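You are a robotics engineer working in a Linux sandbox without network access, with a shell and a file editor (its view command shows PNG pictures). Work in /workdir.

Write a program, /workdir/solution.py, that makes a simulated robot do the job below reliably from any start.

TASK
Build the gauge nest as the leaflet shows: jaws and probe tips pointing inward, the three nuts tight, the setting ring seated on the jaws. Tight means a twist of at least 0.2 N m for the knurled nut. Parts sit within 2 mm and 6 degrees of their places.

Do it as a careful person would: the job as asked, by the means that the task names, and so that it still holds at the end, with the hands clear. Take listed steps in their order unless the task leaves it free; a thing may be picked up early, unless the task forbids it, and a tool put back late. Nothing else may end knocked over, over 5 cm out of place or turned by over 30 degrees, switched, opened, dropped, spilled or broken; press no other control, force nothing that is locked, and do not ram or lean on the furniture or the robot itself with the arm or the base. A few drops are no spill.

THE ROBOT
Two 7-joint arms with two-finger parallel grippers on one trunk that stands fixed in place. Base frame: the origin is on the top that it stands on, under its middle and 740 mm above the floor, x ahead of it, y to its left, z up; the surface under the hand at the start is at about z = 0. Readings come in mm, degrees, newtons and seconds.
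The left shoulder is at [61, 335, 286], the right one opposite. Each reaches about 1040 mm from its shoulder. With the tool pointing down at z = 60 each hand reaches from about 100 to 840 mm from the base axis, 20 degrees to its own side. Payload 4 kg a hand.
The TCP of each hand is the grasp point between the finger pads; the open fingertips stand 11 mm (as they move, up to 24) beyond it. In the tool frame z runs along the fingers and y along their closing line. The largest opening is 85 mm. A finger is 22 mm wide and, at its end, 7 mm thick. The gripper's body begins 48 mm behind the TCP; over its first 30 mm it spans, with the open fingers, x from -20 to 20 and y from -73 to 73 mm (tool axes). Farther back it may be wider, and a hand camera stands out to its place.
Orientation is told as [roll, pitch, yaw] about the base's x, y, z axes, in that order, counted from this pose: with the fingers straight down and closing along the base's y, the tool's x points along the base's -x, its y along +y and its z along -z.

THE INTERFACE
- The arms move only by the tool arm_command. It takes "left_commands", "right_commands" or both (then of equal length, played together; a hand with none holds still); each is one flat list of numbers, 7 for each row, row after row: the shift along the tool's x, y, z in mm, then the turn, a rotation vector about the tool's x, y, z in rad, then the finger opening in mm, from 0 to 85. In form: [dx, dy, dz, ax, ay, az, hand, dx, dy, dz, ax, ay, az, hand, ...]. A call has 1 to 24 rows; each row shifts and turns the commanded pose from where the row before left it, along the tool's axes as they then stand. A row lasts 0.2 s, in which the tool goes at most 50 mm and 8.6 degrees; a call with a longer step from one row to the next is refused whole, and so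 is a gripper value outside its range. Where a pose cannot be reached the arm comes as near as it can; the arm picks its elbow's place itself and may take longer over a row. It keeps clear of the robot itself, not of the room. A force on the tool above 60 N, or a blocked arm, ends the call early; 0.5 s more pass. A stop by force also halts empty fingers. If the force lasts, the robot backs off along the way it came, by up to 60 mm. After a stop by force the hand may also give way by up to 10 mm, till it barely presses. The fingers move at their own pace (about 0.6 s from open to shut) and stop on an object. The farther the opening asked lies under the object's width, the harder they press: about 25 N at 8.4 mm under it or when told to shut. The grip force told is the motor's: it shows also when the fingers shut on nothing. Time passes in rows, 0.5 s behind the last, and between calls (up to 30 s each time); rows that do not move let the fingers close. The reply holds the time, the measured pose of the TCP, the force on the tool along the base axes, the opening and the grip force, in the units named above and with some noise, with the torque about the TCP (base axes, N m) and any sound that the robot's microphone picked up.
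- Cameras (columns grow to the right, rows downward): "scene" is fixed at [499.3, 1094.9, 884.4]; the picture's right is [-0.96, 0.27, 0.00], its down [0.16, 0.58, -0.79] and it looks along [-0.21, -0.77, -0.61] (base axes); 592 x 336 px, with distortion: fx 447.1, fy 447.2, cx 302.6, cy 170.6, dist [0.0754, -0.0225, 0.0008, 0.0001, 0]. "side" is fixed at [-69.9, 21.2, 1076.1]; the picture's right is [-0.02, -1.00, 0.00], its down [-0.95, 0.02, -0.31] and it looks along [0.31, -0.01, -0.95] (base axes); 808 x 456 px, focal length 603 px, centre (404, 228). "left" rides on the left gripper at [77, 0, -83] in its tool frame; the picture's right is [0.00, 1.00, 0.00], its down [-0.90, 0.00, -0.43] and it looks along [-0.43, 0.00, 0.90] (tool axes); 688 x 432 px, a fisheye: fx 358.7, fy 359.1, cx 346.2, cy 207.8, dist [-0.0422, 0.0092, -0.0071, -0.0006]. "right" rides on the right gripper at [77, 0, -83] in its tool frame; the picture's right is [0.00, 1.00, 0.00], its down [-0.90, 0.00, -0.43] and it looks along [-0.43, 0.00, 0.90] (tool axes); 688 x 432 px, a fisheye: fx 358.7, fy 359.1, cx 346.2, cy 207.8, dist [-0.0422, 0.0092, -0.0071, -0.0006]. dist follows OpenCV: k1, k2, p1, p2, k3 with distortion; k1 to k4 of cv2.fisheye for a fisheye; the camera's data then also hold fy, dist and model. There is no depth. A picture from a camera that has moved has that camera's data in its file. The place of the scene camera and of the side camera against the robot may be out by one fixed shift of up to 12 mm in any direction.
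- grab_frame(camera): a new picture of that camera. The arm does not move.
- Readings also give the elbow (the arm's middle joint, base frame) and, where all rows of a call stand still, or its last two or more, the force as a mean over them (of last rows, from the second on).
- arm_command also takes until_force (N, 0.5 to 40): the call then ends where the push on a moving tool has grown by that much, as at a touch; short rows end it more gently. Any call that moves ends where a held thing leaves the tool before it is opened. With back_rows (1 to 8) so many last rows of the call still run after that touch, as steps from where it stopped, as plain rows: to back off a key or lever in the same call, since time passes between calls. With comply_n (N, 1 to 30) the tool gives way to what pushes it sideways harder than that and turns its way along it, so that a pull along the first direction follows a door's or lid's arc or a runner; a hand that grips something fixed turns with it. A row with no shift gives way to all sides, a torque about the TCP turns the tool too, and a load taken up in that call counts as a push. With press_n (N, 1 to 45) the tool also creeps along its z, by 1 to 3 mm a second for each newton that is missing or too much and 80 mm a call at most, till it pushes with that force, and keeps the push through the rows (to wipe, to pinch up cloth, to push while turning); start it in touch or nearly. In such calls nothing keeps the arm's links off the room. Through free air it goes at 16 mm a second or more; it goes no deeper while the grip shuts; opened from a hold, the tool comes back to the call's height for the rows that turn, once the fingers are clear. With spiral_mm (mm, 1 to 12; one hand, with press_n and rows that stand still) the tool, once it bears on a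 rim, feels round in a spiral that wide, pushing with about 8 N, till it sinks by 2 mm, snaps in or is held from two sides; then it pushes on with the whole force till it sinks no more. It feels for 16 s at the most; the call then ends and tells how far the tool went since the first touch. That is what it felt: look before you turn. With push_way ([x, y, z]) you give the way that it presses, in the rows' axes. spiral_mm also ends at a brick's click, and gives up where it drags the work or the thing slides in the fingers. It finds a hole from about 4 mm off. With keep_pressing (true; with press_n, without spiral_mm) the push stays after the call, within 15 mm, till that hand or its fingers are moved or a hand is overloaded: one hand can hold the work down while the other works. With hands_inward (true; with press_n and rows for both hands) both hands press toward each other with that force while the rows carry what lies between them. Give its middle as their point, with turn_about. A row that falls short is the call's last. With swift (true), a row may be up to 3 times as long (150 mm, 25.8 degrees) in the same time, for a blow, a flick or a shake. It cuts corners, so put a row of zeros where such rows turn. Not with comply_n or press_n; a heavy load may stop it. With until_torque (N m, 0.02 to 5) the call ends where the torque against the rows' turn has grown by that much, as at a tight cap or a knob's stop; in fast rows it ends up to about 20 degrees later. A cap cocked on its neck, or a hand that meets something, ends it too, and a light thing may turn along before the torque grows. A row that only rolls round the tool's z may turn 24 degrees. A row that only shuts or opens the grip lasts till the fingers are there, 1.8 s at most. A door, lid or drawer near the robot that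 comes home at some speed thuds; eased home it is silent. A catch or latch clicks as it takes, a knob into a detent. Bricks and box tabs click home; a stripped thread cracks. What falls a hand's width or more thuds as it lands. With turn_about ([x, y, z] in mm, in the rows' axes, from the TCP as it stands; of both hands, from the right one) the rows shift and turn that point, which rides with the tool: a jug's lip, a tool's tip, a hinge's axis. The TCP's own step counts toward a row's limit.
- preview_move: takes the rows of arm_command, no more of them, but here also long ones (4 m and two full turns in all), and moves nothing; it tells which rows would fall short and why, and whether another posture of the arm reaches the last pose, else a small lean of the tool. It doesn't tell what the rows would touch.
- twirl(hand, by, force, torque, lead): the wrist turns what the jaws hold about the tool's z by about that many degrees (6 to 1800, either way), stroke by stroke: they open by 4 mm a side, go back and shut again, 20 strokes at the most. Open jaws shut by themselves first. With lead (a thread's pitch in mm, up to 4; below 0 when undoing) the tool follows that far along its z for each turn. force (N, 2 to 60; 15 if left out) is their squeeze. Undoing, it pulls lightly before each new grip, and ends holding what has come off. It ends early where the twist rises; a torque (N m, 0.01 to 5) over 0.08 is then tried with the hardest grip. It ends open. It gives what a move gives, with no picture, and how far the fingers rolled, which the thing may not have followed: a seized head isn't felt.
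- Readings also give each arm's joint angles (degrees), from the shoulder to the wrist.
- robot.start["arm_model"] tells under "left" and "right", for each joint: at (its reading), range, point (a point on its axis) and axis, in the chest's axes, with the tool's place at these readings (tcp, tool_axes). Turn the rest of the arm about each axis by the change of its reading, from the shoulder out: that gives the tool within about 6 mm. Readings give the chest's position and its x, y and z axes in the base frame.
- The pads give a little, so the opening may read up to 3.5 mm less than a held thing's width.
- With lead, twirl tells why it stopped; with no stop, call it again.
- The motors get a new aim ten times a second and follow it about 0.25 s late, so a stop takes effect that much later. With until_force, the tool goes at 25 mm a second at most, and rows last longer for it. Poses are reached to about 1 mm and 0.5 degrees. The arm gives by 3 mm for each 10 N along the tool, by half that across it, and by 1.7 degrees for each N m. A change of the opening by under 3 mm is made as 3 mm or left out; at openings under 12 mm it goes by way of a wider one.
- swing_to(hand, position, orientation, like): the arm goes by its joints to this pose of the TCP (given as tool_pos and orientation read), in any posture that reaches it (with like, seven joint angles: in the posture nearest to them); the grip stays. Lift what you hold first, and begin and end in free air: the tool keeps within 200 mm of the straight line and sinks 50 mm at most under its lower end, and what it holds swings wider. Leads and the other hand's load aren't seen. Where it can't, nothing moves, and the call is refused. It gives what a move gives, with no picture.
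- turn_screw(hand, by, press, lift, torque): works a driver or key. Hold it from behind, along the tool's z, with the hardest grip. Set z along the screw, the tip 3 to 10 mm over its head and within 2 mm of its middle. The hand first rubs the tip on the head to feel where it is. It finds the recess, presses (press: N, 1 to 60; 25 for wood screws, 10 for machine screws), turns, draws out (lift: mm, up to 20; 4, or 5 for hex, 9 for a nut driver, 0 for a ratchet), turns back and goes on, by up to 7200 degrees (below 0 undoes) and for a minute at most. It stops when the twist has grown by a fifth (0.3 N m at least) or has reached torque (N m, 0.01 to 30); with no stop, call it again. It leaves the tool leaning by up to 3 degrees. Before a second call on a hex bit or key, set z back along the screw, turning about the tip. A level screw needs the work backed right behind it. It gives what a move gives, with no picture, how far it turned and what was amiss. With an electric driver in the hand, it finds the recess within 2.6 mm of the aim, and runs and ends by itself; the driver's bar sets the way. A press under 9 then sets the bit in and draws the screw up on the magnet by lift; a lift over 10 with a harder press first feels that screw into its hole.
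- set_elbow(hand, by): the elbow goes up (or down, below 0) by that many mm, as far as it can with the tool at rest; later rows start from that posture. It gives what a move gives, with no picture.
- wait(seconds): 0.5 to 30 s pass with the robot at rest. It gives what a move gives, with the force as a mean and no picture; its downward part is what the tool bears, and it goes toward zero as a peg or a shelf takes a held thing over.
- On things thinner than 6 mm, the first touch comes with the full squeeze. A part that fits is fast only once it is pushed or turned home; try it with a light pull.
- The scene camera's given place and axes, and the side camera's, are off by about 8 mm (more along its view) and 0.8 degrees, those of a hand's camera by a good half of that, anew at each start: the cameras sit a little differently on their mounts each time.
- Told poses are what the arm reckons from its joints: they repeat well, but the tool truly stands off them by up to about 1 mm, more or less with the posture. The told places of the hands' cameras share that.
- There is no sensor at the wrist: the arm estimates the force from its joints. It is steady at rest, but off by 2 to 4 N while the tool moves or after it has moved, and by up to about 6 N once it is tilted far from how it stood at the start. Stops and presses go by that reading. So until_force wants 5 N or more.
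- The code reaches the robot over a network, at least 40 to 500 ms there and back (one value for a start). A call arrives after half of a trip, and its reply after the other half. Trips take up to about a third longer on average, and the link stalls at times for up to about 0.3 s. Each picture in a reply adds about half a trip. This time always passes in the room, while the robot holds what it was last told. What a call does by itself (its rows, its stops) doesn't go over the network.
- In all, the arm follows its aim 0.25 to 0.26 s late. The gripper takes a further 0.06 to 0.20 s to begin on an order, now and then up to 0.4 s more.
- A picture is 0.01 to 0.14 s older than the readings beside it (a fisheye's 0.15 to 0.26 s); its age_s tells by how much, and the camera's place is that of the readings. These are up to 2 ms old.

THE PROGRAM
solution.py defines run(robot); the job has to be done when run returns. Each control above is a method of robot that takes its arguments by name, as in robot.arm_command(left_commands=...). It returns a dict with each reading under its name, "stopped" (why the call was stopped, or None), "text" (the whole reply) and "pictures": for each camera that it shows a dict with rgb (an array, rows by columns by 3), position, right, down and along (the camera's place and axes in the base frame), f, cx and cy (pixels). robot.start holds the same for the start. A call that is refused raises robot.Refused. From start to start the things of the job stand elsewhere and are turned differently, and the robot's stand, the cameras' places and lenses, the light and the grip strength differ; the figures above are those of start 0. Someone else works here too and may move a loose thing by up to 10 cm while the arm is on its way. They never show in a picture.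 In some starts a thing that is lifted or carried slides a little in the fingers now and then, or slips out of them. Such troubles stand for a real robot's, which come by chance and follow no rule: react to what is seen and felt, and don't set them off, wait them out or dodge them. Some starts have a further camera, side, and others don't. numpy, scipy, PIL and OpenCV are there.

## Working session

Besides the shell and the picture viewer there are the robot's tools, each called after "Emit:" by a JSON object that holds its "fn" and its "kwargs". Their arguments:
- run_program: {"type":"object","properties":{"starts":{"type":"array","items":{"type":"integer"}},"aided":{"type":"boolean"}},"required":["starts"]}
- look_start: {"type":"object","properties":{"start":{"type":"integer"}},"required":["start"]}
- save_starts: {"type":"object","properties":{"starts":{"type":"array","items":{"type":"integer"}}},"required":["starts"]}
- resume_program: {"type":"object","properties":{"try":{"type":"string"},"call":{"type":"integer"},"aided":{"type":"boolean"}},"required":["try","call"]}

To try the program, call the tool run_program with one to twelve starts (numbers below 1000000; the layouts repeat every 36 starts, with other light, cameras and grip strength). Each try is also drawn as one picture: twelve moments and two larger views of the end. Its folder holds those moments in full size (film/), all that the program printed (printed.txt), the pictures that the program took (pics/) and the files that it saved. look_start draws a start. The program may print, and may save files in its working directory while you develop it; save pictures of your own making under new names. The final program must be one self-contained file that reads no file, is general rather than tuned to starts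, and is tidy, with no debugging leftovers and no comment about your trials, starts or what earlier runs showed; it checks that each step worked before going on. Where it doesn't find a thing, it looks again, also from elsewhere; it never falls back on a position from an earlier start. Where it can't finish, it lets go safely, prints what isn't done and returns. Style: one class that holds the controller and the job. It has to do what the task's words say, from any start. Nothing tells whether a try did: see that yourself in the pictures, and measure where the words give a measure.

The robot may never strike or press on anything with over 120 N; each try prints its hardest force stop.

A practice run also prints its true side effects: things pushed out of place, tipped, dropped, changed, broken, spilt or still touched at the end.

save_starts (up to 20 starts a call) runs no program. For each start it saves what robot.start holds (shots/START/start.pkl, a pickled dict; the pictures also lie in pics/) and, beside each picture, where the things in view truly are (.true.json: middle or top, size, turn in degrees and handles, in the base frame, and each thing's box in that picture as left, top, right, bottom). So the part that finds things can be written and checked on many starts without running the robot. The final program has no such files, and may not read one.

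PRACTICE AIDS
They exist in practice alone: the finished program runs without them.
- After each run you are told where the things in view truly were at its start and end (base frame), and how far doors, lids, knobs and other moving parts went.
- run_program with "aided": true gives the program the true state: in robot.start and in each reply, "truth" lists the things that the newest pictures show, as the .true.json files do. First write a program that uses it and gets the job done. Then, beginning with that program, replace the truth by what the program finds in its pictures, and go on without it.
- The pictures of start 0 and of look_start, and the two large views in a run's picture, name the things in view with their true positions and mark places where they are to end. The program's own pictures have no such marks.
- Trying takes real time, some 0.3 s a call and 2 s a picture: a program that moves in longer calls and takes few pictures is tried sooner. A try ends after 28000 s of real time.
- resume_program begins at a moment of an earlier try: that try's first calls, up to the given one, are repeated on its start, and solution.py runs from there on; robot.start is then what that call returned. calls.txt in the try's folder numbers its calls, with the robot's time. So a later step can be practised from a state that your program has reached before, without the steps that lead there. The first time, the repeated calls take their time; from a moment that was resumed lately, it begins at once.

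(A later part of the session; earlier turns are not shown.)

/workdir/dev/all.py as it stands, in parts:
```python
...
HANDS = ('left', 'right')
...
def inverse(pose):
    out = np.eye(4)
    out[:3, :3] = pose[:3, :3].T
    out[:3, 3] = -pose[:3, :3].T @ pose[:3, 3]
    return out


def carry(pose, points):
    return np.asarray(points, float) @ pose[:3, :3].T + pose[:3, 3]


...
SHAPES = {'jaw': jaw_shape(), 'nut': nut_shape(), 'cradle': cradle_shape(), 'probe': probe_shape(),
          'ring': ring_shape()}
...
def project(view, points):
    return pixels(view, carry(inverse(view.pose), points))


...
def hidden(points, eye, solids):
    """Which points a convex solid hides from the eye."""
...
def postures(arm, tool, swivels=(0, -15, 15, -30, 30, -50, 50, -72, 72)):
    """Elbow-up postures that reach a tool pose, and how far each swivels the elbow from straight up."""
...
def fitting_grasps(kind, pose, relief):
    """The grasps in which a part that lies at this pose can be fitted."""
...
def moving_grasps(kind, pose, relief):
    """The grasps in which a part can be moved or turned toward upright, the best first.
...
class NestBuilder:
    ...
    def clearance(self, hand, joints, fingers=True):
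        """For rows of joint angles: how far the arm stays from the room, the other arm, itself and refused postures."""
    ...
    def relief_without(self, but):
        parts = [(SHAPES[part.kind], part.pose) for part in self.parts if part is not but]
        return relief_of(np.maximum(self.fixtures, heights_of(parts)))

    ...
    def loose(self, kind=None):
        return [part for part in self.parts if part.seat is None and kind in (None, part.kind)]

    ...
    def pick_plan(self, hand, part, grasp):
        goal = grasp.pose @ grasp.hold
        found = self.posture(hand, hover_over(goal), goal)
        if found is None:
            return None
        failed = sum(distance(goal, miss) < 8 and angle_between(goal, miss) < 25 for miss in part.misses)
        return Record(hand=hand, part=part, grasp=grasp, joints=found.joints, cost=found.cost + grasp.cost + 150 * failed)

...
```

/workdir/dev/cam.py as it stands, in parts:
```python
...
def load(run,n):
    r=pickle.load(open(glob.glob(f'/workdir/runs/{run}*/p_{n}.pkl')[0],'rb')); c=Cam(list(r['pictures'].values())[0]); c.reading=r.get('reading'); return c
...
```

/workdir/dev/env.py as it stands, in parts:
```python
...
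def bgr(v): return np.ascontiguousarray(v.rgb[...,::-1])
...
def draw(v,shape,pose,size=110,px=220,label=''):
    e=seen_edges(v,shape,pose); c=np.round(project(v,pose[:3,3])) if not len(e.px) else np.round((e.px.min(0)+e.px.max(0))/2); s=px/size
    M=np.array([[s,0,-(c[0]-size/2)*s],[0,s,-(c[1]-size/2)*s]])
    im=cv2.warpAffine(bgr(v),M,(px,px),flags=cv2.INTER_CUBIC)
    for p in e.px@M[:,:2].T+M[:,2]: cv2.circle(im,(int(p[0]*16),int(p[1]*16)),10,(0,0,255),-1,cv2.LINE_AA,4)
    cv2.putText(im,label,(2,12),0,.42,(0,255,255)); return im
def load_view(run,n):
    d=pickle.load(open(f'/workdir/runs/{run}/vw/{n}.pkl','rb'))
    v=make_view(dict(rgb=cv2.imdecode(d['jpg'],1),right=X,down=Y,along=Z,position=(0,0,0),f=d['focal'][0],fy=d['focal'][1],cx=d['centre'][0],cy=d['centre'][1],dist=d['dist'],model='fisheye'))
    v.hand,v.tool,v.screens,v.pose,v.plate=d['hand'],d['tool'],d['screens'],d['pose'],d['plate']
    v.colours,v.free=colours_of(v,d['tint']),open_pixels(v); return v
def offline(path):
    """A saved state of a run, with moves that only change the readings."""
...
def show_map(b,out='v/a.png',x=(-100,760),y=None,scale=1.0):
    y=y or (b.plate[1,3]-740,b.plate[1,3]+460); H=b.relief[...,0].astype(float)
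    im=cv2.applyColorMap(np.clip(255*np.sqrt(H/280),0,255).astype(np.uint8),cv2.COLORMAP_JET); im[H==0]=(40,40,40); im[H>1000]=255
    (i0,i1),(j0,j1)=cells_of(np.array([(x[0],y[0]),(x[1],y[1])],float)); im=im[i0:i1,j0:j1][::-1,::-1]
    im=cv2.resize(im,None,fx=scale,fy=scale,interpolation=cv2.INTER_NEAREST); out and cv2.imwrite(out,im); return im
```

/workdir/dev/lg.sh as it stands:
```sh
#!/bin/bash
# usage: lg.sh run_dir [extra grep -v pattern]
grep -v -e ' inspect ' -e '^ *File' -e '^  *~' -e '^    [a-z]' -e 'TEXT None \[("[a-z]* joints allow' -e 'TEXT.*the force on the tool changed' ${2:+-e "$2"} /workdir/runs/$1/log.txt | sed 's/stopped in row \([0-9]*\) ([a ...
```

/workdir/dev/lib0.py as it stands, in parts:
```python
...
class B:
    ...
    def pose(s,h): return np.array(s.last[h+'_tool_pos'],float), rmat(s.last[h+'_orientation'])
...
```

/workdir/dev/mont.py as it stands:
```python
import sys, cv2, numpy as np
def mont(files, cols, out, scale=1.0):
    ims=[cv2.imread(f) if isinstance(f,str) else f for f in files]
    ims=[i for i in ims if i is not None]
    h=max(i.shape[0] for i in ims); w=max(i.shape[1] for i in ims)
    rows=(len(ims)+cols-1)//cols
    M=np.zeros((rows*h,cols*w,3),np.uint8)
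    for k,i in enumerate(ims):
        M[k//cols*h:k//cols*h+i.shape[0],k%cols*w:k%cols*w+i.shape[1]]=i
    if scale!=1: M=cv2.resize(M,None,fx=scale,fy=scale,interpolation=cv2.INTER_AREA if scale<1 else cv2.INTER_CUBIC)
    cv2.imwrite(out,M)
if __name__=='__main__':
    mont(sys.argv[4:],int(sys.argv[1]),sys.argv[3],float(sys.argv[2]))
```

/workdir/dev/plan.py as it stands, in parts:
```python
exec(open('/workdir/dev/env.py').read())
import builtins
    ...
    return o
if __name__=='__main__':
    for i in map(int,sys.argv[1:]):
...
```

Emit:
{"fn": "run_program", "kwargs": {"starts": [44,45,46,47,48,49,50,51]}}

```text
start 44: the program ran to its end; ended at 1356 s after 576 calls; force stops 0; side effects: none; picture: runs/023_start44/film.png
truly, at the start (base frame, mm): stepped jaw middle [341.0, 6.0, 12.0], turned -26.0 degrees; probe cradle middle [423.0, -662.0, 18.0], turned -124.0 degrees; gauge probe middle [283.0, -346.0, 7.0], turned 12.0 degrees; stepped jaw middle [512.0, -64.0, 12.0], turned -128.0 degrees; probe cradle middle [342.0, -498.0, 18.0], turned 41.0 degrees; gauge probe middle [153.0, -720.0, 7.0], turned -62.0 degrees; stepped jaw middle [159.0, -75.0, 12.0], turned -44.0 degrees; probe cradle middle [412.0, -333.0, 18.0], turned -108.0 degrees; gauge probe middle [358.0, -689.0, 7.0], turned -98.0 degrees; setting ring middle [194.0, -494.0, 13.0], turned -7.0 degrees; knurled nut middle [460.0, -392.0, 7.0], turned -23.0 degrees; knurled nut middle [375.0, -398.0, 7.0], turned -142.0 degrees; knurled nut middle [215.0, -298.0, 7.0], turned 81.0 degrees; rubber boot middle [393.0, 128.0, 35.0], turned 180.0 degrees; leaflet middle [629.0, -329.0, 133.0], turned -90.0 degrees; probe rest middle [293.0, -582.0, 11.0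], turned -90.0 degrees
truly, at the end (base frame, mm): stepped jaw middle [390.0, -188.0, 24.0], turned 0.0 degrees; probe cradle middle [423.0, -662.0, 18.0], turned -124.0 degrees; gauge probe middle [283.0, -346.0, 7.0], turned 12.0 degrees; stepped jaw middle [312.0, -143.0, 24.0], turned 120.0 degrees; probe cradle middle [342.0, -498.0, 18.0], turned 41.0 degrees; gauge probe middle [153.0, -720.0, 7.0], turned -62.0 degrees; stepped jaw middle [311.0, -234.0, 24.0], turned -120.0 degrees; probe cradle middle [412.0, -333.0, 18.0], turned -108.0 degrees; gauge probe middle [358.0, -689.0, 7.0], turned -98.0 degrees; setting ring middle [194.0, -494.0, 13.0], turned -7.0 degrees; knurled nut middle [402.0, -188.0, 39.0], turned -27.0 degrees; knurled nut middle [306.0, -133.0, 39.0], turned -110.0 degrees; knurled nut middle [180.0, -443.0, 7.0], turned -76.0 degrees; cage ring middle [403.0, 337.0, 6.0], turned 180.0 degrees; inner race middle [400.0, 425.0, 17.0], turned -70.0 degrees; leaflet middle [587.0, 300.0, 133.0], turned -90.0 degrees
Setback: 
Setback: 
Setback: 
Setback: 
Setback: 
Setback: 
Setback: 
Setback: 
Setback: 
Setback: 
Setback: 
Setback: 
Setback: 
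Setback: 
Setback: 
Setback: 
Not done: 1 x fit a nut; 3 x fit a cradle; 3 x fit a probe; 1 x fit a ring; 1 x tighten a nut

start 45: the program ran to its end; ended at 681 s after 302 calls; force stops 0; side effects: none; picture: runs/023_start45/film.png
truly, at the start (base frame, mm): stepped jaw middle [95.0, -146.0, 12.0], turned -31.0 degrees; probe cradle middle [422.0, -555.0, 18.0], turned 171.0 degrees; gauge probe middle [178.0, -364.0, 7.0], turned -6.0 degrees; stepped jaw middle [467.0, -258.0, 12.0], turned -116.0 degrees; probe cradle middle [162.0, -632.0, 18.0], turned 174.0 degrees; gauge probe middle [437.0, -419.0, 7.0], turned 79.0 degrees; stepped jaw middle [460.0, -21.0, 12.0], turned -83.0 degrees; probe cradle middle [386.0, -322.0, 18.0], turned 25.0 degrees; gauge probe middle [169.0, -552.0, 7.0], turned 125.0 degrees; setting ring middle [331.0, -437.0, 13.0], turned -116.0 degrees; knurled nut middle [415.0, -658.0, 7.0], turned 74.0 degrees; knurled nut middle [314.0, -310.0, 7.0], turned 136.0 degrees; knurled nut middle [275.0, -732.0, 7.0], turned 34.0 degrees; leaflet middle [633.0, -224.0, 133.0], turned -90.0 degrees; probe rest middle [293.0, -582.0, 11.0], turned -90.0 degrees; rubber boot middle [393.0, 128.0, 35.0], turned 180.0 degrees
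truly, at the end (base frame, mm): stepped jaw middle [390.0, -188.0, 24.0], turned 0.0 degrees; probe cradle middle [422.0, -555.0, 18.0], turned 171.0 degrees; gauge probe middle [178.0, -364.0, 7.0], turned -6.0 degrees; stepped jaw middle [312.0, -233.0, 24.0], turned -120.0 degrees; probe cradle middle [162.0, -632.0, 18.0], turned 174.0 degrees; gauge probe middle [437.0, -419.0, 7.0], turned 79.0 degrees; stepped jaw middle [312.0, -143.0, 24.0], turned 120.0 degrees; probe cradle middle [386.0, -322.0, 18.0], turned 25.0 degrees; gauge probe middle [169.0, -552.0, 7.0], turned 125.0 degrees; setting ring middle [331.0, -437.0, 13.0], turned -116.0 degrees; knurled nut middle [735.0, -717.0, 12.0], turned 138.0 degrees; knurled nut middle [402.0, -188.0, 39.0], turned 49.0 degrees; knurled nut middle [306.0, -133.0, 39.0], turned -7.0 degrees; cage ring middle [403.0, 337.0, 6.0], turned 180.0 degrees; inner race middle [400.0, 425.0, 17.0], turned -70.0 degrees; leaflet middle [587.0, 300.0, 133.0], turned -90.0 degrees
Setback: 
Setback: 
Setback: 
Setback: 
Setback: 
Setback: 
Setback: 
Setback: 
Setback: 
Setback: 
Setback: 
Setback: 
Setback: 
Setback: 
Setback: 
Setback: 
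Setback: 
Setback: 
Setback: 
Setback: 
Setback: 
Setback: 
Setback: 
Not done: 1 x fit a nut; 3 x fit a cradle; 3 x fit a probe; 1 x fit a ring; 1 x tighten a nut

start 46: the program ran to its end; ended at 1038 s after 383 calls; force stops 0; side effects: none; picture: runs/023_start46/film.png
truly, at the start (base frame, mm): stepped jaw middle [474.0, 442.0, 12.0], turned -101.0 degrees; probe cradle middle [416.0, -358.0, 18.0], turned 1.0 degrees; gauge probe middle [147.0, -43.0, 7.0], turned 19.0 degrees; stepped jaw middle [266.0, 347.0, 12.0], turned -46.0 degrees; probe cradle middle [205.0, 43.0, 18.0], turned -81.0 degrees; gauge probe middle [276.0, 46.0, 7.0], turned -30.0 degrees; stepped jaw middle [472.0, 119.0, 12.0], turned 161.0 degrees; probe cradle middle [569.0, -178.0, 18.0], turned 165.0 degrees; gauge probe middle [415.0, -135.0, 7.0], turned 26.0 degrees; setting ring middle [371.0, 60.0, 13.0], turned 8.0 degrees; knurled nut middle [65.0, -104.0, 7.0], turned 61.0 degrees; knurled nut middle [465.0, 27.0, 7.0], turned 125.0 degrees; knurled nut middle [254.0, -70.0, 7.0], turned 72.0 degrees; leaflet middle [587.0, 700.0, 133.0], turned -90.0 degrees; leaflet middle [622.0, 86.0, 133.0], turned -91.0 degrees; rubber boot middle [393.0, 528.0, 35.0], turned 180.0 degrees
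truly, at the end (base frame, mm): stepped jaw middle [312.0, 257.0, 24.0], turned 120.0 degrees; probe cradle middle [416.0, -358.0, 18.0], turned 1.0 degrees; gauge probe middle [147.0, -43.0, 7.0], turned 19.0 degrees; stepped jaw middle [312.0, 167.0, 24.0], turned -121.0 degrees; probe cradle middle [205.0, 43.0, 18.0], turned -81.0 degrees; gauge probe middle [276.0, 46.0, 7.0], turned -30.0 degrees; stepped jaw middle [391.0, 212.0, 24.0], turned 1.0 degrees; probe cradle middle [569.0, -178.0, 18.0], turned 165.0 degrees; gauge probe middle [415.0, -135.0, 7.0], turned 26.0 degrees; setting ring middle [371.0, 59.0, 13.0], turned 8.0 degrees; knurled nut middle [402.0, 212.0, 39.0], turned 110.0 degrees; knurled nut middle [306.0, 156.0, 39.0], turned 114.0 degrees; knurled nut middle [342.0, 172.0, 23.0], turned -169.0 degrees; probe rest middle [293.0, -182.0, 11.0], turned -90.0 degrees; outer race middle [263.0, 910.0, 13.0], turned -78.0 degrees; steel ball middle [229.0, 553.0, 16.0], turned 180.0 degrees
Setback: 
Setback: 
Setback: 
Setback: 
Setback: 
Setback: 
Setback: 
Setback: 
Setback: 
Setback: 
Setback: 
Setback: 
Setback: 
Setback: 
Setback: 
Setback: 
Setback: 
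Setback: 
Setback: 
Setback: 
Setback: 
Setback: 
Setback: 
Setback: 
Setback: 
Not done: 1 x fit a nut; 3 x fit a cradle; 3 x fit a probe; 1 x fit a ring; 1 x tighten a nut

start 47: the program ran to its end; ended at 1242 s after 660 calls; force stops 0; side effects: none; picture: runs/023_start47/film.png
truly, at the start (base frame, mm): stepped jaw middle [224.0, -398.0, 12.0], turned -151.0 degrees; probe cradle middle [601.0, -867.0, 18.0], turned 94.0 degrees; gauge probe middle [250.0, -971.0, 7.0], turned -83.0 degrees; stepped jaw middle [363.0, -339.0, 12.0], turned 82.0 degrees; probe cradle middle [482.0, -915.0, 18.0], turned -64.0 degrees; gauge probe middle [323.0, -645.0, 7.0], turned -95.0 degrees; stepped jaw middle [355.0, -273.0, 12.0], turned -22.0 degrees; probe cradle middle [394.0, -749.0, 18.0], turned -35.0 degrees; gauge probe middle [177.0, -614.0, 7.0], turned -49.0 degrees; setting ring middle [175.0, -715.0, 13.0], turned 92.0 degrees; knurled nut middle [492.0, -996.0, 7.0], turned 106.0 degrees; knurled nut middle [388.0, -664.0, 7.0], turned -145.0 degrees; knurled nut middle [489.0, -848.0, 7.0], turned 57.0 degrees; rubber boot middle [393.0, -172.0, 35.0], turned 180.0 degrees; steel ball middle [297.0, -147.0, 16.0], turned 180.0 degrees; cage ring middle [403.0, 37.0, 6.0], turned 180.0 degrees
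truly, at the end (base frame, mm): stepped jaw middle [391.0, -488.0, 24.0], turned 0.0 degrees; probe cradle middle [377.0, -555.0, 30.0], turned 120.0 degrees; gauge probe middle [378.0, -419.0, 39.0], turned 59.0 degrees; stepped jaw middle [311.0, -443.0, 24.0], turned 120.0 degrees; probe cradle middle [377.0, -420.0, 30.0], turned 59.0 degrees; gauge probe middle [258.0, -488.0, 39.0], turned 180.0 degrees; stepped jaw middle [312.0, -533.0, 24.0], turned -120.0 degrees; probe cradle middle [260.0, -488.0, 30.0], turned 0.0 degrees; gauge probe middle [378.0, -556.0, 39.0], turned -60.0 degrees; setting ring middle [338.0, -488.0, 39.0], turned 123.0 degrees; knurled nut middle [306.0, -433.0, 39.0], turned 140.0 degrees; knurled nut middle [306.0, -544.0, 39.0], turned 30.0 degrees; knurled nut middle [402.0, -488.0, 39.0], turned 105.0 degrees; dust plug middle [313.0, 295.0, 15.0], turned 180.0 degrees; ball cage middle [368.0, 210.0, 9.0], turned -98.0 degrees; outer race middle [263.0, 210.0, 13.0], turned -78.0 degrees
Setback: 
Setback: 
Setback: 
Setback: 
Setback: 
Setback: 
Setback: 
Setback: 
Setback: 
Setback: 
Setback: 
Setback: 
Setback: 
The gauge nest is built.

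start 48: the program ran to its end; ended at 809 s after 427 calls; force stops 0; side effects: none; picture: runs/023_start48/film.png
truly, at the start (base frame, mm): stepped jaw middle [479.0, 192.0, 12.0], turned 37.0 degrees; probe cradle middle [411.0, -128.0, 18.0], turned 17.0 degrees; gauge probe middle [478.0, -308.0, 7.0], turned -65.0 degrees; stepped jaw middle [463.0, 73.0, 12.0], turned -72.0 degrees; probe cradle middle [236.0, 28.0, 18.0], turned -90.0 degrees; gauge probe middle [127.0, -178.0, 7.0], turned 38.0 degrees; stepped jaw middle [398.0, 70.0, 12.0], turned -151.0 degrees; probe cradle middle [582.0, -182.0, 18.0], turned 80.0 degrees; gauge probe middle [471.0, -11.0, 7.0], turned 67.0 degrees; setting ring middle [137.0, 14.0, 13.0], turned -149.0 degrees; knurled nut middle [321.0, -389.0, 7.0], turned 143.0 degrees; knurled nut middle [282.0, -250.0, 7.0], turned 10.0 degrees; knurled nut middle [425.0, -211.0, 7.0], turned 29.0 degrees; probe rest middle [293.0, -182.0, 11.0], turned -90.0 degrees; leaflet middle [623.0, 113.0, 133.0], turned -91.0 degrees; rubber boot middle [393.0, 528.0, 35.0], turned -180.0 degrees
truly, at the end (base frame, mm): stepped jaw middle [312.0, 258.0, 24.0], turned 120.0 degrees; probe cradle middle [411.0, -128.0, 18.0], turned 17.0 degrees; gauge probe middle [478.0, -308.0, 7.0], turned -65.0 degrees; stepped jaw middle [311.0, 167.0, 24.0], turned -121.0 degrees; probe cradle middle [236.0, 28.0, 18.0], turned -90.0 degrees; gauge probe middle [127.0, -178.0, 7.0], turned 38.0 degrees; stepped jaw middle [391.0, 212.0, 24.0], turned 0.0 degrees; probe cradle middle [582.0, -182.0, 18.0], turned 80.0 degrees; gauge probe middle [471.0, -11.0, 7.0], turned 67.0 degrees; setting ring middle [137.0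, 14.0, 13.0], turned -149.0 degrees; knurled nut middle [306.0, 157.0, 39.0], turned 132.0 degrees; knurled nut middle [402.0, 212.0, 39.0], turned 0.0 degrees; knurled nut middle [385.0, -436.0, 13.0], turned 97.0 degrees; probe rest middle [293.0, -182.0, 11.0], turned -90.0 degrees; steel ball middle [229.0, 553.0, 16.0], turned 180.0 degrees; steel ball middle [263.0, 553.0, 16.0], turned 180.0 degrees
Setback: 
Setback: 
Setback: 
Setback: 
Setback: 
Setback: 
Setback: 
Setback: 
Setback: 
Setback: 
Setback: 
Setback: 
Setback: 
Setback: 
Setback: 
Setback: 
Setback: 
Setback: 
Setback: 
Not done: 1 x fit a nut; 3 x fit a cradle; 3 x fit a probe; 1 x fit a ring; 1 x tighten a nut

start 49: the program ran to its end; ended at 1601 s after 684 calls; force stops 0; side effects: none; picture: runs/023_start49/film.png
truly, at the start (base frame, mm): stepped jaw middle [391.0, 270.0, 12.0], turned -79.0 degrees; probe cradle middle [539.0, -292.0, 18.0], turned 164.0 degrees; gauge probe middle [256.0, 15.0, 12.0], turned -120.0 degrees; stepped jaw middle [436.0, -31.0, 12.0], turned 17.0 degrees; probe cradle middle [264.0, -450.0, 18.0], turned -148.0 degrees; gauge probe middle [99.0, -163.0, 7.0], turned -79.0 degrees; stepped jaw middle [440.0, 34.0, 12.0], turned -141.0 degrees; probe cradle middle [393.0, -470.0, 18.0], turned -171.0 degrees; gauge probe middle [158.0, -51.0, 7.0], turned -80.0 degrees; setting ring middle [390.0, -151.0, 13.0], turned 144.0 degrees; knurled nut middle [464.0, -317.0, 7.0], turned 59.0 degrees; knurled nut middle [135.0, -369.0, 7.0], turned -22.0 degrees; knurled nut middle [407.0, -269.0, 7.0], turned 37.0 degrees; leaflet middle [593.0, -32.0, 133.0], turned -87.0 degrees; probe rest middle [293.0, -282.0, 11.0], turned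 -90.0 degrees; rubber boot middle [393.0, 428.0, 35.0], turned 180.0 degrees
truly, at the end (base frame, mm): stepped jaw middle [311.0, 67.0, 24.0], turned -120.0 degrees; probe cradle middle [377.0, 45.0, 30.0], turned 120.0 degrees; gauge probe middle [377.0, 180.0, 39.0], turned 60.0 degrees; stepped jaw middle [391.0, 112.0, 24.0], turned 0.0 degrees; probe cradle middle [260.0, 112.0, 30.0], turned 0.0 degrees; gauge probe middle [378.0, 43.0, 39.0], turned -60.0 degrees; stepped jaw middle [312.0, 157.0, 24.0], turned 120.0 degrees; probe cradle middle [377.0, 179.0, 30.0], turned -120.0 degrees; gauge probe middle [258.0, 111.0, 39.0], turned -180.0 degrees; setting ring middle [339.0, 113.0, 39.0], turned 112.0 degrees; knurled nut middle [402.0, 112.0, 39.0], turned 12.0 degrees; knurled nut middle [306.0, 56.0, 39.0], turned -1.0 degrees; knurled nut middle [306.0, 167.0, 39.0], turned -27.0 degrees; probe rest middle [293.0, -282.0, 11.0], turned -90.0 degrees; steel ball middle [229.0, 453.0, 16.0], turned 180.0 degrees; steel ball middle [263.0, 453.0, 16.0], turned 180.0 degrees
Setback: 
Setback: 
Setback: 
Setback: 
Setback: 
Setback: 
Setback: 
Setback: 
Setback: 
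Setback: 
The gauge nest is built.

start 50: the program ran to its end; ended at 1233 s after 655 calls; force stops 0; side effects: none; picture: runs/023_start50/film.png
truly, at the start (base frame, mm): stepped jaw middle [81.0, 86.0, 12.0], turned -105.0 degrees; probe cradle middle [413.0, -244.0, 18.0], turned 177.0 degrees; gauge probe middle [177.0, -48.0, 7.0], turned 93.0 degrees; stepped jaw middle [216.0, 182.0, 12.0], turned 81.0 degrees; probe cradle middle [512.0, -485.0, 18.0], turned -60.0 degrees; gauge probe middle [170.0, -123.0, 7.0], turned 33.0 degrees; stepped jaw middle [461.0, 232.0, 12.0], turned 112.0 degrees; probe cradle middle [329.0, -154.0, 18.0], turned 155.0 degrees; gauge probe middle [467.0, -186.0, 7.0], turned -143.0 degrees; setting ring middle [266.0, -422.0, 13.0], turned -102.0 degrees; knurled nut middle [421.0, -337.0, 7.0], turned -119.0 degrees; knurled nut middle [181.0, -331.0, 7.0], turned -8.0 degrees; knurled nut middle [409.0, -478.0, 7.0], turned -72.0 degrees; leaflet middle [619.0, -77.0, 133.0], turned -91.0 degrees; probe rest middle [293.0, -332.0, 11.0], turned -90.0 degrees; rubber boot middle [393.0, 378.0, 35.0], turned 180.0 degrees
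truly, at the end (base frame, mm): stepped jaw middle [391.0, 62.0, 24.0], turned 0.0 degrees; probe cradle middle [377.0, 130.0, 30.0], turned -121.0 degrees; gauge probe middle [378.0, 131.0, 39.0], turned 59.0 degrees; stepped jaw middle [312.0, 108.0, 24.0], turned 119.0 degrees; probe cradle middle [260.0, 62.0, 30.0], turned 0.0 degrees; gauge probe middle [259.0, 62.0, 39.0], turned 180.0 degrees; stepped jaw middle [312.0, 17.0, 24.0], turned -120.0 degrees; probe cradle middle [377.0, -5.0, 30.0], turned -60.0 degrees; gauge probe middle [377.0, -6.0, 39.0], turned -60.0 degrees; setting ring middle [338.0, 62.0, 39.0], turned -58.0 degrees; knurled nut middle [306.0, 6.0, 39.0], turned -71.0 degrees; knurled nut middle [402.0, 62.0, 39.0], turned -148.0 degrees; knurled nut middle [306.0, 117.0, 39.0], turned -150.0 degrees; rubber boot middle [393.0, 378.0, 35.0], turned 180.0 degrees; steel ball middle [297.0, 403.0, 16.0], turned 180.0 degrees; steel ball middle [297.0, 367.0, 16.0], turned 180.0 degrees
Setback: 
Setback: 
Setback: 
Setback: 
Setback: 
Setback: 
Setback: 
Setback: 
Setback: 
Setback: 
Setback: 
Setback: 
Setback: 
Setback: 
Setback: 
Setback: 
Setback: 
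The gauge nest is built.

start 51: the program ran to its end; ended at 1587 s after 588 calls; force stops 0; side effects: none; picture: runs/023_start51/film.png
truly, at the start (base frame, mm): stepped jaw middle [486.0, -199.0, 12.0], turned 108.0 degrees; probe cradle middle [338.0, -418.0, 18.0], turned 154.0 degrees; gauge probe middle [269.0, -489.0, 7.0], turned 126.0 degrees; stepped jaw middle [166.0, -259.0, 12.0], turned -27.0 degrees; probe cradle middle [236.0, -831.0, 18.0], turned -27.0 degrees; gauge probe middle [451.0, -444.0, 7.0], turned -102.0 degrees; stepped jaw middle [447.0, -81.0, 12.0], turned 151.0 degrees; probe cradle middle [383.0, -550.0, 18.0], turned 66.0 degrees; gauge probe middle [87.0, -506.0, 7.0], turned -93.0 degrees; setting ring middle [384.0, -822.0, 13.0], turned -37.0 degrees; knurled nut middle [26.0, -628.0, 7.0], turned -99.0 degrees; knurled nut middle [410.0, -663.0, 7.0], turned -39.0 degrees; knurled nut middle [435.0, -574.0, 7.0], turned -73.0 degrees; rubber boot middle [393.0, 28.0, 35.0], turned -180.0 degrees; leaflet middle [587.0, 200.0, 133.0], turned -90.0 degrees; leaflet middle [631.0, -372.0, 133.0], turned -91.0 degrees
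truly, at the end (base frame, mm): stepped jaw middle [312.0, -243.0, 24.0], turned 120.0 degrees; probe cradle middle [377.0, -221.0, 30.0], turned 60.0 degrees; gauge probe middle [269.0, -489.0, 7.0], turned 126.0 degrees; stepped jaw middle [312.0, -334.0, 24.0], turned -119.0 degrees; probe cradle middle [377.0, -355.0, 30.0], turned -60.0 degrees; gauge probe middle [451.0, -444.0, 7.0], turned -102.0 degrees; stepped jaw middle [391.0, -288.0, 24.0], turned 0.0 degrees; probe cradle middle [606.0, -50.0, 12.0], turned 4.0 degrees; gauge probe middle [87.0, -506.0, 7.0], turned -93.0 degrees; setting ring middle [384.0, -822.0, 13.0], turned -37.0 degrees; knurled nut middle [306.0, -343.0, 39.0], turned -83.0 degrees; knurled nut middle [306.0, -233.0, 39.0], turned -84.0 degrees; knurled nut middle [402.0, -288.0, 39.0], turned -41.0 degrees; roller middle [128.0, 745.0, 16.0], turned -90.0 degrees; roller middle [128.0, 778.0, 16.0], turned -90.0 degrees; roller middle [128.0, 712.0, 16.0], turned -90.0 degrees
Setback: 
Setback: 
Setback: 
Setback: 
Setback: 
Setback: 
Setback: 
Setback: 
Setback: 
Setback: 
Setback: 
Setback: 
Setback: 
Setback: 
Setback: 
Setback: 
Setback: 
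Setback: 
Setback: 
Setback: 
Setback: 
Setback: 
Setback: 
Setback: 
Setback: 
Setback: 
Setback: 
Setback: 
Setback: 
Setback: 
Setback: 
Setback: 
Not done: 1 x fit a cradle; 3 x fit a probe; 1 x fit a ring
```

```bash
cd /workdir && cat > dev/ev.sh <<'E'
#!/bin/bash
# events only
for r in "$@"; do echo "== $r"; bash /workdir/dev/lg.sh $r '  run \|sits\| plate \| hold \|touch\| lifted\|lower True\| park \|calibrate\|STOCK\|nip True\|held thing' | sed 's/^\[\([0-9]*\) [0-9]*s\]/\1/; s/SETBACK/!/; s/refine/rf/; s/release/rel/; s/PICK/P/' | awk '{k=$0; sub(/^[0-9]* /,"",k); if(k==p){n++}else{if(n)printf " x%d",n+1; n=0; printf "\n%s",$0}; p=k} END{print ""}' ; done
E
W=110 bash dev/ev.sh 023_start44 | sed -n '18,75p'
```

```text
68 P right jaw [273 -165 12.] tilt 0 w 22 cost 81 seat 1
72 rf jaw [0.8 0 0 0 0 -0] 1.11 [0 0 1 12.]
78 ! TOSSED jaw [305 -174 112.]
84 rf jaw [0 0 0 0 0 0.] 0.3
84 rf jaw [16.1 19.4 24.4 116.9 19.7 -116.9] 0.92 [-1 0 0 36.45]
84 rf jaw [0 0 0 0 0 0.] 0.19 [0 1 0 10.85]
84 rf jaw [0 0 0 0 0 0.] 0.07 [0.31 0 -0.95 20.84]
84 rf jaw [-0.2 1 0 0 0 -0.2] 1.14 [0 0 1 12.]
84 rf jaw [0 0 0 0 0 0.] 0.19 [0.31 0 -0.95 20.84]
84 rf jaw [-3 14.2 23.3 -24.7 176.3 0.3] 0.77 [0.96 0.27 -0.03 39.4]
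84 rf jaw [0 0 0 0 0 0.] 0.21 [0 1 0 10.85]
90 P right jaw [303 -186 12.] tilt 0 w 22 cost 61 seat 2
94 rf jaw [0.4 -0.6 0 0 0 -0.1] 1.11 [0 0 1 12.]
98 ! a jaw slipped out of the fingers
104 rf jaw [-0.6 -1.3 -0.2 2.1 0 -6.3] 0.64 [0.31 0 -0.95 32.84]
104 rf jaw [0 0 0 0 0 0.] 0.13 [-1 0 0 24.45]
104 rf jaw [-0.7 1.1 0 0 0 0.7] 1.25 [0 0 1 12.]
104 rf jaw [0 0 0 0 0 0.] 0.0 [-1 0 0 24.45]
104 rf jaw [0 0 0 0 0 0.] 0.02 [0 -1 0 10.85]
104 rf jaw [0 0 0 0 0 0.] 0.24 [-1 0 0 24.45]
104 rf jaw [-0.6 0.9 0 0 0 -1.3] 0.73 [0 0 1 12.]
104 rf jaw [0 0 0 0 0 0.] 0.06 [1 0 0 24.45]
104 rf jaw [0 0 0 0 0 0.] 0.0 [0 1 0 10.85]
104 rf jaw [0 0 0 0 0 0.] 0.0 [0 -1 0 10.85]
110 P right jaw [303 -186 12.] tilt 0 w 22 cost 64 seat 2
114 rf jaw [0.9 -0.5 0 0 0 -0.6] 1.2 [0 0 1 12.]
124 rel [312 -233 12.] 2
128 P right jaw [512 -64 0.] tilt 0 w 22 cost 86 seat 1
132 rf jaw [-0.6 0.2 0 0 0 0.3] 1.23
142 rel [311 -142 12.] 1
146 P right nut [374 -398 0.] tilt 0 w 26 cost 36 seat 1
150 rf nut [1.3 -1.2 0 0 0 -0] 1.0
161 rel [306 -132 32.] 1
174 P right nut [461 -393 0.] tilt 0 w 26 cost 49 seat 0
178 rf nut [1.8 0.8 0 0 0 -0] 0.98
184 ! TOSSED nut [390 -275 107.]
190 rf nut [0.3 0.3 0 0 0 -0] 1.21 [0 0 -1 14.]
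196 P left nut [214 -298 0.] tilt 0 w 26 cost 158 seat 0
213 rf nut [1.1 1.1 0 0 0 -0] 1.05
224 ! TOSSED nut [312 -212 100.]
234 rf nut [0 0 0 0 0 0.] 0.0 [0 0 -1 14.]
234 rf nut [0 0 0 0 0 0.] 0.0 [-1 0 0 12.7]
237 rf nut [-0.4 0.6 0 0 0 -0] 1.24 [0 0 -1 14.]
237 rf nut [0 -10.2 -0.4 12.4 0 -0] 0.64 [-1 0 0 12.7]
237 rf nut [0 0 0 0 0 0.] 0.41 [-1 0 0 12.7]
237 rf nut [0.8 1.9 -0.6 7.3 -8.3 -1] 0.71 [-0.99 -0.01 0.15 11.88]
243 P left nut [412 -286 14.] tilt 27 w 26 cost 449 MOVE
247 rf nut [-0.3 -0.3 0 0 0 -0] 1.03 [0 0 -1 14.]
255 rel [200 -300 13.] None
257 P right nut [200 -300 13.] tilt 54 w 26 cost 114 MOVE
264 rf nut [0 -0.9 1 1.8 0 -0] 0.96 [-1 0 0 12.7]
272 rel [280 -20 0.] None
274 P right nut [280 -20 0.] tilt 0 w 26 cost 58 seat 0
278 rf nut [1.4 0.1 0 0 0 0] 1.18
289 rel [401 -188 32.] 0
302 P right nut [179 -446 14.] tilt 16 w 26 cost 686 MOVE
306 rf nut [-1.6 -1.6 -1.2 -4.9 3.9 0.4] 0.71 [0.07 0.08 -0.99 15.21]
306 ! a nut lies otherwise than it seemed from afar
```

```bash
cd /workdir && sed -i 's/held thing'"'"'/held thing\\|refine.*\\] 0\\.[0-5]'"'"'/' dev/ev.sh && W=110 bash dev/ev.sh 023_start44 | awk '$1>305' | head -40
```

```text
== 023_start44
306 rf nut [-1.6 -1.6 -1.2 -4.9 3.9 0.4] 0.71 [0.07 0.08 -0.99 15.21]
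306 ! a nut lies otherwise than it seemed from afar
306 P right nut [179 -448 15.] tilt 17 w 26 cost 679 MOVE
310 ! a nut is no longer where it was seen
337 P right nut [180 -443 0.] tilt 16 w 26 cost 85 MOVE
341 ! a nut is no longer where it was seen
368 P right nut [180 -443 0.] tilt 16 w 26 cost 85 MOVE
372 ! a nut is no longer where it was seen
399 P right nut [179 -443 0.] tilt 16 w 26 cost 85 MOVE
403 ! a nut is no longer where it was seen
415 rf nut [-0.7 0.4 0 0 0 0] 1.24
415 P right nut [180 -443 0.] tilt 16 w 26 cost 81 MOVE
419 ! a nut is no longer where it was seen
446 P right nut [179 -443 0.] tilt 16 w 26 cost 85 MOVE
450 ! a nut is no longer where it was seen
477 P right nut [180 -443 0.] tilt 16 w 26 cost 85 MOVE
481 ! a nut is no longer where it was seen
508 P right nut [180 -443 0.] tilt 16 w 26 cost 85 MOVE
512 ! a nut is no longer where it was seen
539 P right nut [180 -443 0.] tilt 16 w 26 cost 85 MOVE
543 ! a nut is no longer where it was seen
570 P right nut [179 -443 0.] tilt 16 w 26 cost 85 MOVE
574 ! a nut is no longer where it was seen
576 END ['1 x fit a nut', '3 x fit a cradle', '3 x fit a probe', '1 x fit a ring', '1 x tighten a nut'
```

```bash
cd /workdir && cat > dev/q.py <<'E'
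exec(open('/workdir/dev/env.py').read())
def crop(v,pt,size=130,px=260,label=''):
    c=project(v,np.array(pt,float)); s=px/size; M=np.array([[s,0,-(c[0]-size/2)*s],[0,s,-(c[1]-size/2)*s]])
    im=cv2.warpAffine(bgr(v),M,(px,px),flags=cv2.INTER_CUBIC); cv2.putText(im,label,(2,12),0,.42,(0,255,255)); return im
def best_views(run,pt,after,k=2):
    ns=sorted(int(f[:-4]) for f in os.listdir(f'/workdir/runs/{run}/vw')); o=[]
    for n in [n for n in ns if n>after]:
        d=pickle.load(open(f'/workdir/runs/{run}/vw/{n}.pkl','rb')); q=carry(inverse(d['pose']),np.array(pt,float))
        if q[2]>0 and np.hypot(q[0],q[1])<0.6*q[2] and not hidden(np.array([pt],float),d['pose'][:3,3],d['screens'])[0]: o.append((np.linalg.norm(q),n))
    return [n for _,n in sorted(o)[:k]]
if __name__=='__main__':
    ims=[]
    for run,pt,after in (('023_start44',(180,-443,7),300),('023_start46',(342,172,23),150),('023_start48',(385,-436,13),200),('023_start51',(606,-50,12),400)):
        ns=best_views(run,pt,after); print(run,ns)
        ims+=[crop(load_view(run,n),pt,size=170,label=f'{run[-2:]} {n}') for n in ns]
    mont(ims,4,'v/a.png')
E
cp dev/q.py dev/crop.py; OMP_NUM_THREADS=1 python3 dev/q.py
```

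```text
023_start44 [306, 543]
023_start46 [190, 172]
023_start48 [269, 273]
023_start51 [540, 543]
```

View /workdir/v/a.png

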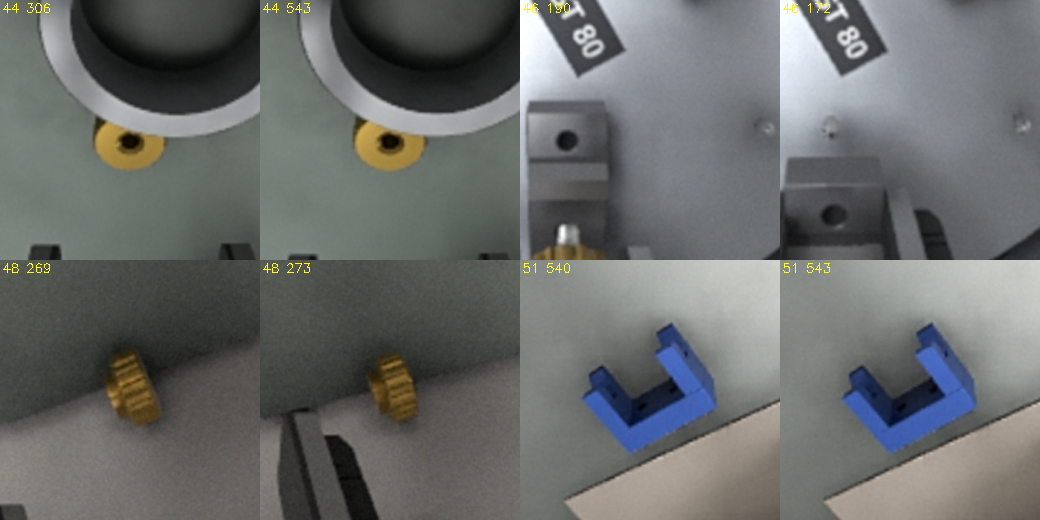

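```bash
cd /workdir && W=110 bash dev/ev.sh 023_start46 | awk '$1>165' | cut -c1-90 | head -24;  W=110 bash dev/ev.sh 023_start51 | tail -n 75 | head -44 | cut -c1-90
```

```text
== 023_start46
174 rel [313 167 12.] 2
178 P right nut [466 27 0.] tilt 0 w 26 cost 35 seat 2
182 rf nut [0.1 -0.3 0 0 0 -0] 1.01
193 rel [307 157 32.] 2
206 P right nut [255 -70 0.] tilt 0 w 26 cost 50 seat 0
210 rf nut [-0.4 -0.3 0 0 0 -0] 1.05
216 ! TOSSED nut [312 122 105.]
222 rf nut [-12 -2.3 1 -3.2 0 0] 0.9 [-1 0 0 24.7]
228 P right nut [375 129 25.] tilt 27 w 26 cost 114 MOVE
232 rf nut [0 0.3 1.4 -2.9 0 -0] 1.05 [1 0 0 24.7]
232 ! a nut lies otherwise than it seemed from afar
232 P right nut [376 128 25.] tilt 27 w 26 cost 107 MOVE
236 rf nut [0 0.1 0.1 0.2 0 0] 1.02 [1 0 0 24.7]
244 rel [460 0 0.] None
246 P right nut [460 0 0.] tilt 0 w 26 cost 91 seat 1
251 rf nut [-1.1 -0.6 0 0 0 -0] 0.98
257 ! TOSSED nut [344 203 113.]
263 rf nut [3 -8.2 1.3 -63.7 -72.7 -63.7] 0.87 [-1 0 0 24.7]
269 P left nut [64 -104 0.] tilt 0 w 26 cost 188 seat 0
276 ! a nut is no longer where it was seen
282 rf nut [0.5 -0.4 0 0 0 0] 1.13
282 P left nut [65 -104 0.] tilt 0 w 26 cost 69 seat 0
287 rf nut [1.1 0.3 0 0 0 -0] 0.99
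283 P right jaw [335 -274 39.] tilt 37 w 22 cost 91 MOVE
289 ! a jaw is no longer where it was seen
295 rf jaw [-0.6 0 -0.5 0 0.4 0] 0.84 [0 1 0 10.85]
301 P right jaw [393 -172 11.] tilt 27 w 49 cost 90 MOVE
305 rf jaw [-0.4 0 -0.4 0 -0.6 -0] 0.84 [0 1 0 10.85]
313 rel [440 -140 0.] None
315 P right jaw [440 -140 0.] tilt 0 w 22 cost 106 seat 0
320 rf jaw [0.6 1.1 0 0 0 0] 1.07
325 ! a jaw slipped out of the fingers
331 rf jaw [-0.2 -0.1 0 0 0 0.6] 1.22
331 rf jaw [3.7 -0.1 -2.2 -6 -19.9 8.8] 0.67 [-0.03 0.08 -1 24.04]
331 rf jaw [0.8 -0.5 -2.1 -6.8 -9.7 7.6] 0.71 [0.15 0.08 -0.99 23.07]
331 rf jaw [0.1 0 0 2.9 0 -9] 0.65 [0.31 0 -0.95 20.84]
331 rf jaw [-13.6 4.4 9.2 110.7 110.7 -29.2] 0.65 [0 1 0 10.85]
343 P right jaw [438 -144 0.] tilt 0 w 22 cost 56 seat 0
347 rf jaw [0.9 0.6 0 0 0 -0] 1.08
357 rel [389 -289 12.] 0
361 P right nut [433 -574 0.] tilt 0 w 26 cost 38 seat 0
365 rf nut [0.6 -0.9 0 0 0 0] 1.06
376 rel [400 -289 32.] 0
389 P right nut [407 -664 0.] tilt 0 w 26 cost 55 seat 1
393 rf nut [0.3 -1.5 0 0 0 0] 1.1
404 rel [305 -233 32.] 1
417 P right nut [25 -626 0.] tilt 0 w 26 cost 68 seat 2
421 rf nut [0.4 -1.3 0 0 0 0] 1.06
432 rel [305 -343 32.] 2
445 P right cradle [383 -551 0.] tilt 0 w 46 cost 58 seat 2
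449 rf cradle [0.8 1.3 0 0 0 0.1] 1.17
454 ! a cradle slipped out of the fingers
460 rf cradle [0 0 0.5 0 0.2 0] 1.25 [0 1 0 11.8]
472 P right cradle [236 -829 0.] tilt 0 w 46 cost 66 seat 2
476 rf cradle [-0.3 2.1 0 0 0 0.1] 1.15
487 rel [375 -357 13.] 2
491 P right cradle [337 -419 0.] tilt 0 w 46 cost 79 seat 0
495 rf cradle [0.1 0.2 0 0 0 0.4] 1.17
506 rel [375 -221 12.] 0
510 P right cradle [375 -555 12.] tilt 27 w 46 cost 96 MOVE
515 rf cradle [-0.4 0 -1.5 0 -0.4 -0] 1.23 [0 1 0 11.8]
522 ! a cradle slipped out of the fingers
528 rf cradle [-0.2 0 -0.3 0 0.1 0] 1.24 [0 1 0 11.8]
537 rf cradle [0.6 0 0 0 -0.5 -0] 1.2 [0 1 0 11.8]
537 ! no way to grasp a cradle
540 rf cradle [-0.1 0 0 0 0 0] 1.22 [0 1 0 11.8]
540 ! no way to grasp a cradle
```

```bash
cd /workdir && W=110 bash dev/ev.sh 023_start46 | awk '$1>287' | cut -c1-90 | head -24; grep -a '^\[5[12][0-9] ' runs/023_start51/log.txt | cut -c1-150 | head -12; sed -n '519,523p' runs/023_start51/calls.txt | cut -c1-220; W=110 bash dev/ev.sh 023_start48 023_start45 | grep -A5 'TOSSED nut' | cut -c1-90 | tail -28
```

```text
== 023_start46
298 rel [401 211 32.] 0
314 rf nut [8.9 1.3 12.6 89.7 -92.9 -39.8] 0.96 [-0.04 0.57 0.82 15.76]
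314 ! no way to grasp a nut
317 rf nut [-0.6 -0.2 0.1 0 -0.4 -0.6] 1.05 [-0.04 0.57 0.82 15.76]
317 ! no way to grasp a nut
320 rf nut [1 0.3 -0.2 -0.2 2.3 3.3] 1.06 [-0.04 0.57 0.82 15.76]
320 ! no way to grasp a nut
323 rf nut [-0.5 -0.7 0.5 0.1 -1.4 -2] 0.99 [-0.04 0.57 0.82 15.76]
323 ! no way to grasp a nut
326 rf nut [-0.1 0.8 -0.6 0.1 -1 -1.5] 0.95 [-0.04 0.57 0.82 15.76]
326 ! no way to grasp a nut
329 rf nut [-0.5 -0.5 0.3 -0.1 1.3 1.9] 0.99 [-0.04 0.57 0.82 15.76]
329 ! no way to grasp a nut
332 rf nut [0.8 0.5 -0.3 -0.2 2 2.8] 0.98 [-0.04 0.57 0.82 15.76]
332 ! no way to grasp a nut
335 rf nut [-0.9 -0.9 0.6 -0.2 2.3 3.3] 0.88 [-0.04 0.57 0.82 15.76]
335 ! no way to grasp a nut
338 rf nut [0.3 0.9 -0.6 0.2 -2.6 -3.8] 0.95 [-0.04 0.57 0.82 15.76]
338 ! no way to grasp a nut
341 rf nut [-0.2 -0.5 0.3 0.2 -2 -2.8] 1.08 [-0.04 0.57 0.82 15.76]
341 ! no way to grasp a nut
344 rf nut [1.1 0.3 -0.2 -0.1 1.6 2.3] 1.05 [-0.04 0.57 0.82 15.76]
344 ! no way to grasp a nut
[510 1467s]  sits cradle 0.86
[510 1467s] PICK right cradle [ 375. -555.   12.] tilt 27 w 46 cost 96 MOVE
[515 1474s]  refine cradle [-0.4  0.  -1.5  0.  -0.4 -0. ] 1.23 [ 0.   1.   0.  11.8]
[519 1480s]  lifted F [-0.  0. -2.] Mz 0.07 w 46.1 err [-0.3  0.  -0.3] 
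[522 1487s]    TEXT stopped (right hand): the held thing left the tool; the commanded pose [('heard', 'thud')]
[522 1487s] SETBACK a cradle slipped out of the fingers
[525 1491s] inspect right [ 526. -104.    0.] 270 -> [ 485. -128.  167.]
[528 1499s] inspect right [ 526. -104.    0.] 270 -> [ 525. -102.  174.]
[528 1499s]  sits cradle None
[528 1499s]  refine cradle [-0.2  0.  -0.3  0.   0.1  0. ] 1.24 [ 0.   1.   0.  11.8]
519 1486.6 s swing_to
520 1490.7 s swing_to
521 1491.4 s arm_command
522 1491.5 s grab_frame
523 1498.5 s swing_to
161 ! TOSSED nut [409 -141 103.]
196 P right nut [279 -255 14.] tilt 27 w 26 cost 401 MOVE
200 rf nut [-0.6 4.4 14 -46.6 -173.9 -0] 1.19
200 ! a nut lies otherwise than it seemed from afar
200 P right nut [281 -251 0.] tilt 8 w 26 cost 37 MOVE
204 rf nut [-0.2 0.2 0 0 0 -0] 1.18
--
224 ! TOSSED nut [329 125 109.]
230 rf nut [0.8 0.1 0 0 0 -0] 0.93 [0 0 1 12.]
236 P right nut [345 172 12.] tilt 0 w 26 cost 49 seat 0
240 rf nut [0.1 0.8 0 0 0 -0] 1.11 [0 0 1 12.]
251 rel [402 210 32.] 0
264 P right nut [318 -396 14.] tilt 27 w 26 cost 405 MOVE
--
192 ! TOSSED nut [410 -629 113.]
204 rf nut [11.5 -3.1 1.3 -41.3 -83 -41.3] 0.86 [-1 0 0 12.7]
210 P right nut [275 -732 0.] tilt 0 w 26 cost 59 seat 1
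214 rf nut [0.4 -0.1 0 0 0 -0] 0.97
225 rel [306 -132 32.] 1
242 rf nut [0 -1.1 -0.6 2.3 0 -0] 0.89 [-1 0 0 12.7]
```

```bash
cd /workdir && cat > dev/why.py <<'E'
__name__='x'; exec(open('/workdir/dev/crop.py').read())
def why(b,p):
    R=b.relief_without(p); G=moving_grasps(p.kind,p.pose,R); G0=moving_grasps(p.kind,p.pose,0*R)
    o=f'{p.kind} {p.pose[:3,3].round()} {p.pose[2,:3].round(2)} fit {len(fitting_grasps(p.kind,p.pose,R))} mv {len(G)}/{len(G0)}'
    for h in HANDS:
        ik=[postures(b.arms[h],g.pose@g.hold)[0] for g in G]
        best=max([b.clearance(h,q,False).max() for q in ik if len(q)],default=-99)
        o+=f' | {h[0]}: ik {sum(len(q)>0 for q in ik)} gap {best:.0f} pick {sum(bool(b.pick_plan(h,p,g)) for g in G)}'
    return o
def last_state(run): return run+'/st/%d.pz'%max(int(f[:-3]) for f in os.listdir(f'/workdir/runs/{run}/st'))
E
cat > dev/q.py <<'E'
exec(open('/workdir/dev/why.py').read())
ims=[]
for run,kind in (('023_start46','nut'),('023_start48','nut'),('023_start51','cradle')):
    b=offline(last_state(run)); p=b.loose(kind)[0]; print(why(b,p))
    x,y=p.pose[:2,3]; ims.append(show_map(b,None,(x-150,x+150),(y-150,y+150),2.0))
v=load_view('023_start46',320); b=offline(last_state('023_start46')); ims.append(draw(v,SHAPES['nut'],b.loose('nut')[0].pose,150,300))
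mont(ims,4,'v/a.png')
E
OMP_NUM_THREADS=1 python3 dev/q.py
```

```text
Traceback (most recent call last):
  File "/workdir/dev/q.py", line 4, in <module>
    b=offline(last_state(run)); p=b.loose(kind)[0]; print(why(b,p))
                                  ~~~~~~~~~~~~~^^^
IndexError: list index out of range
```

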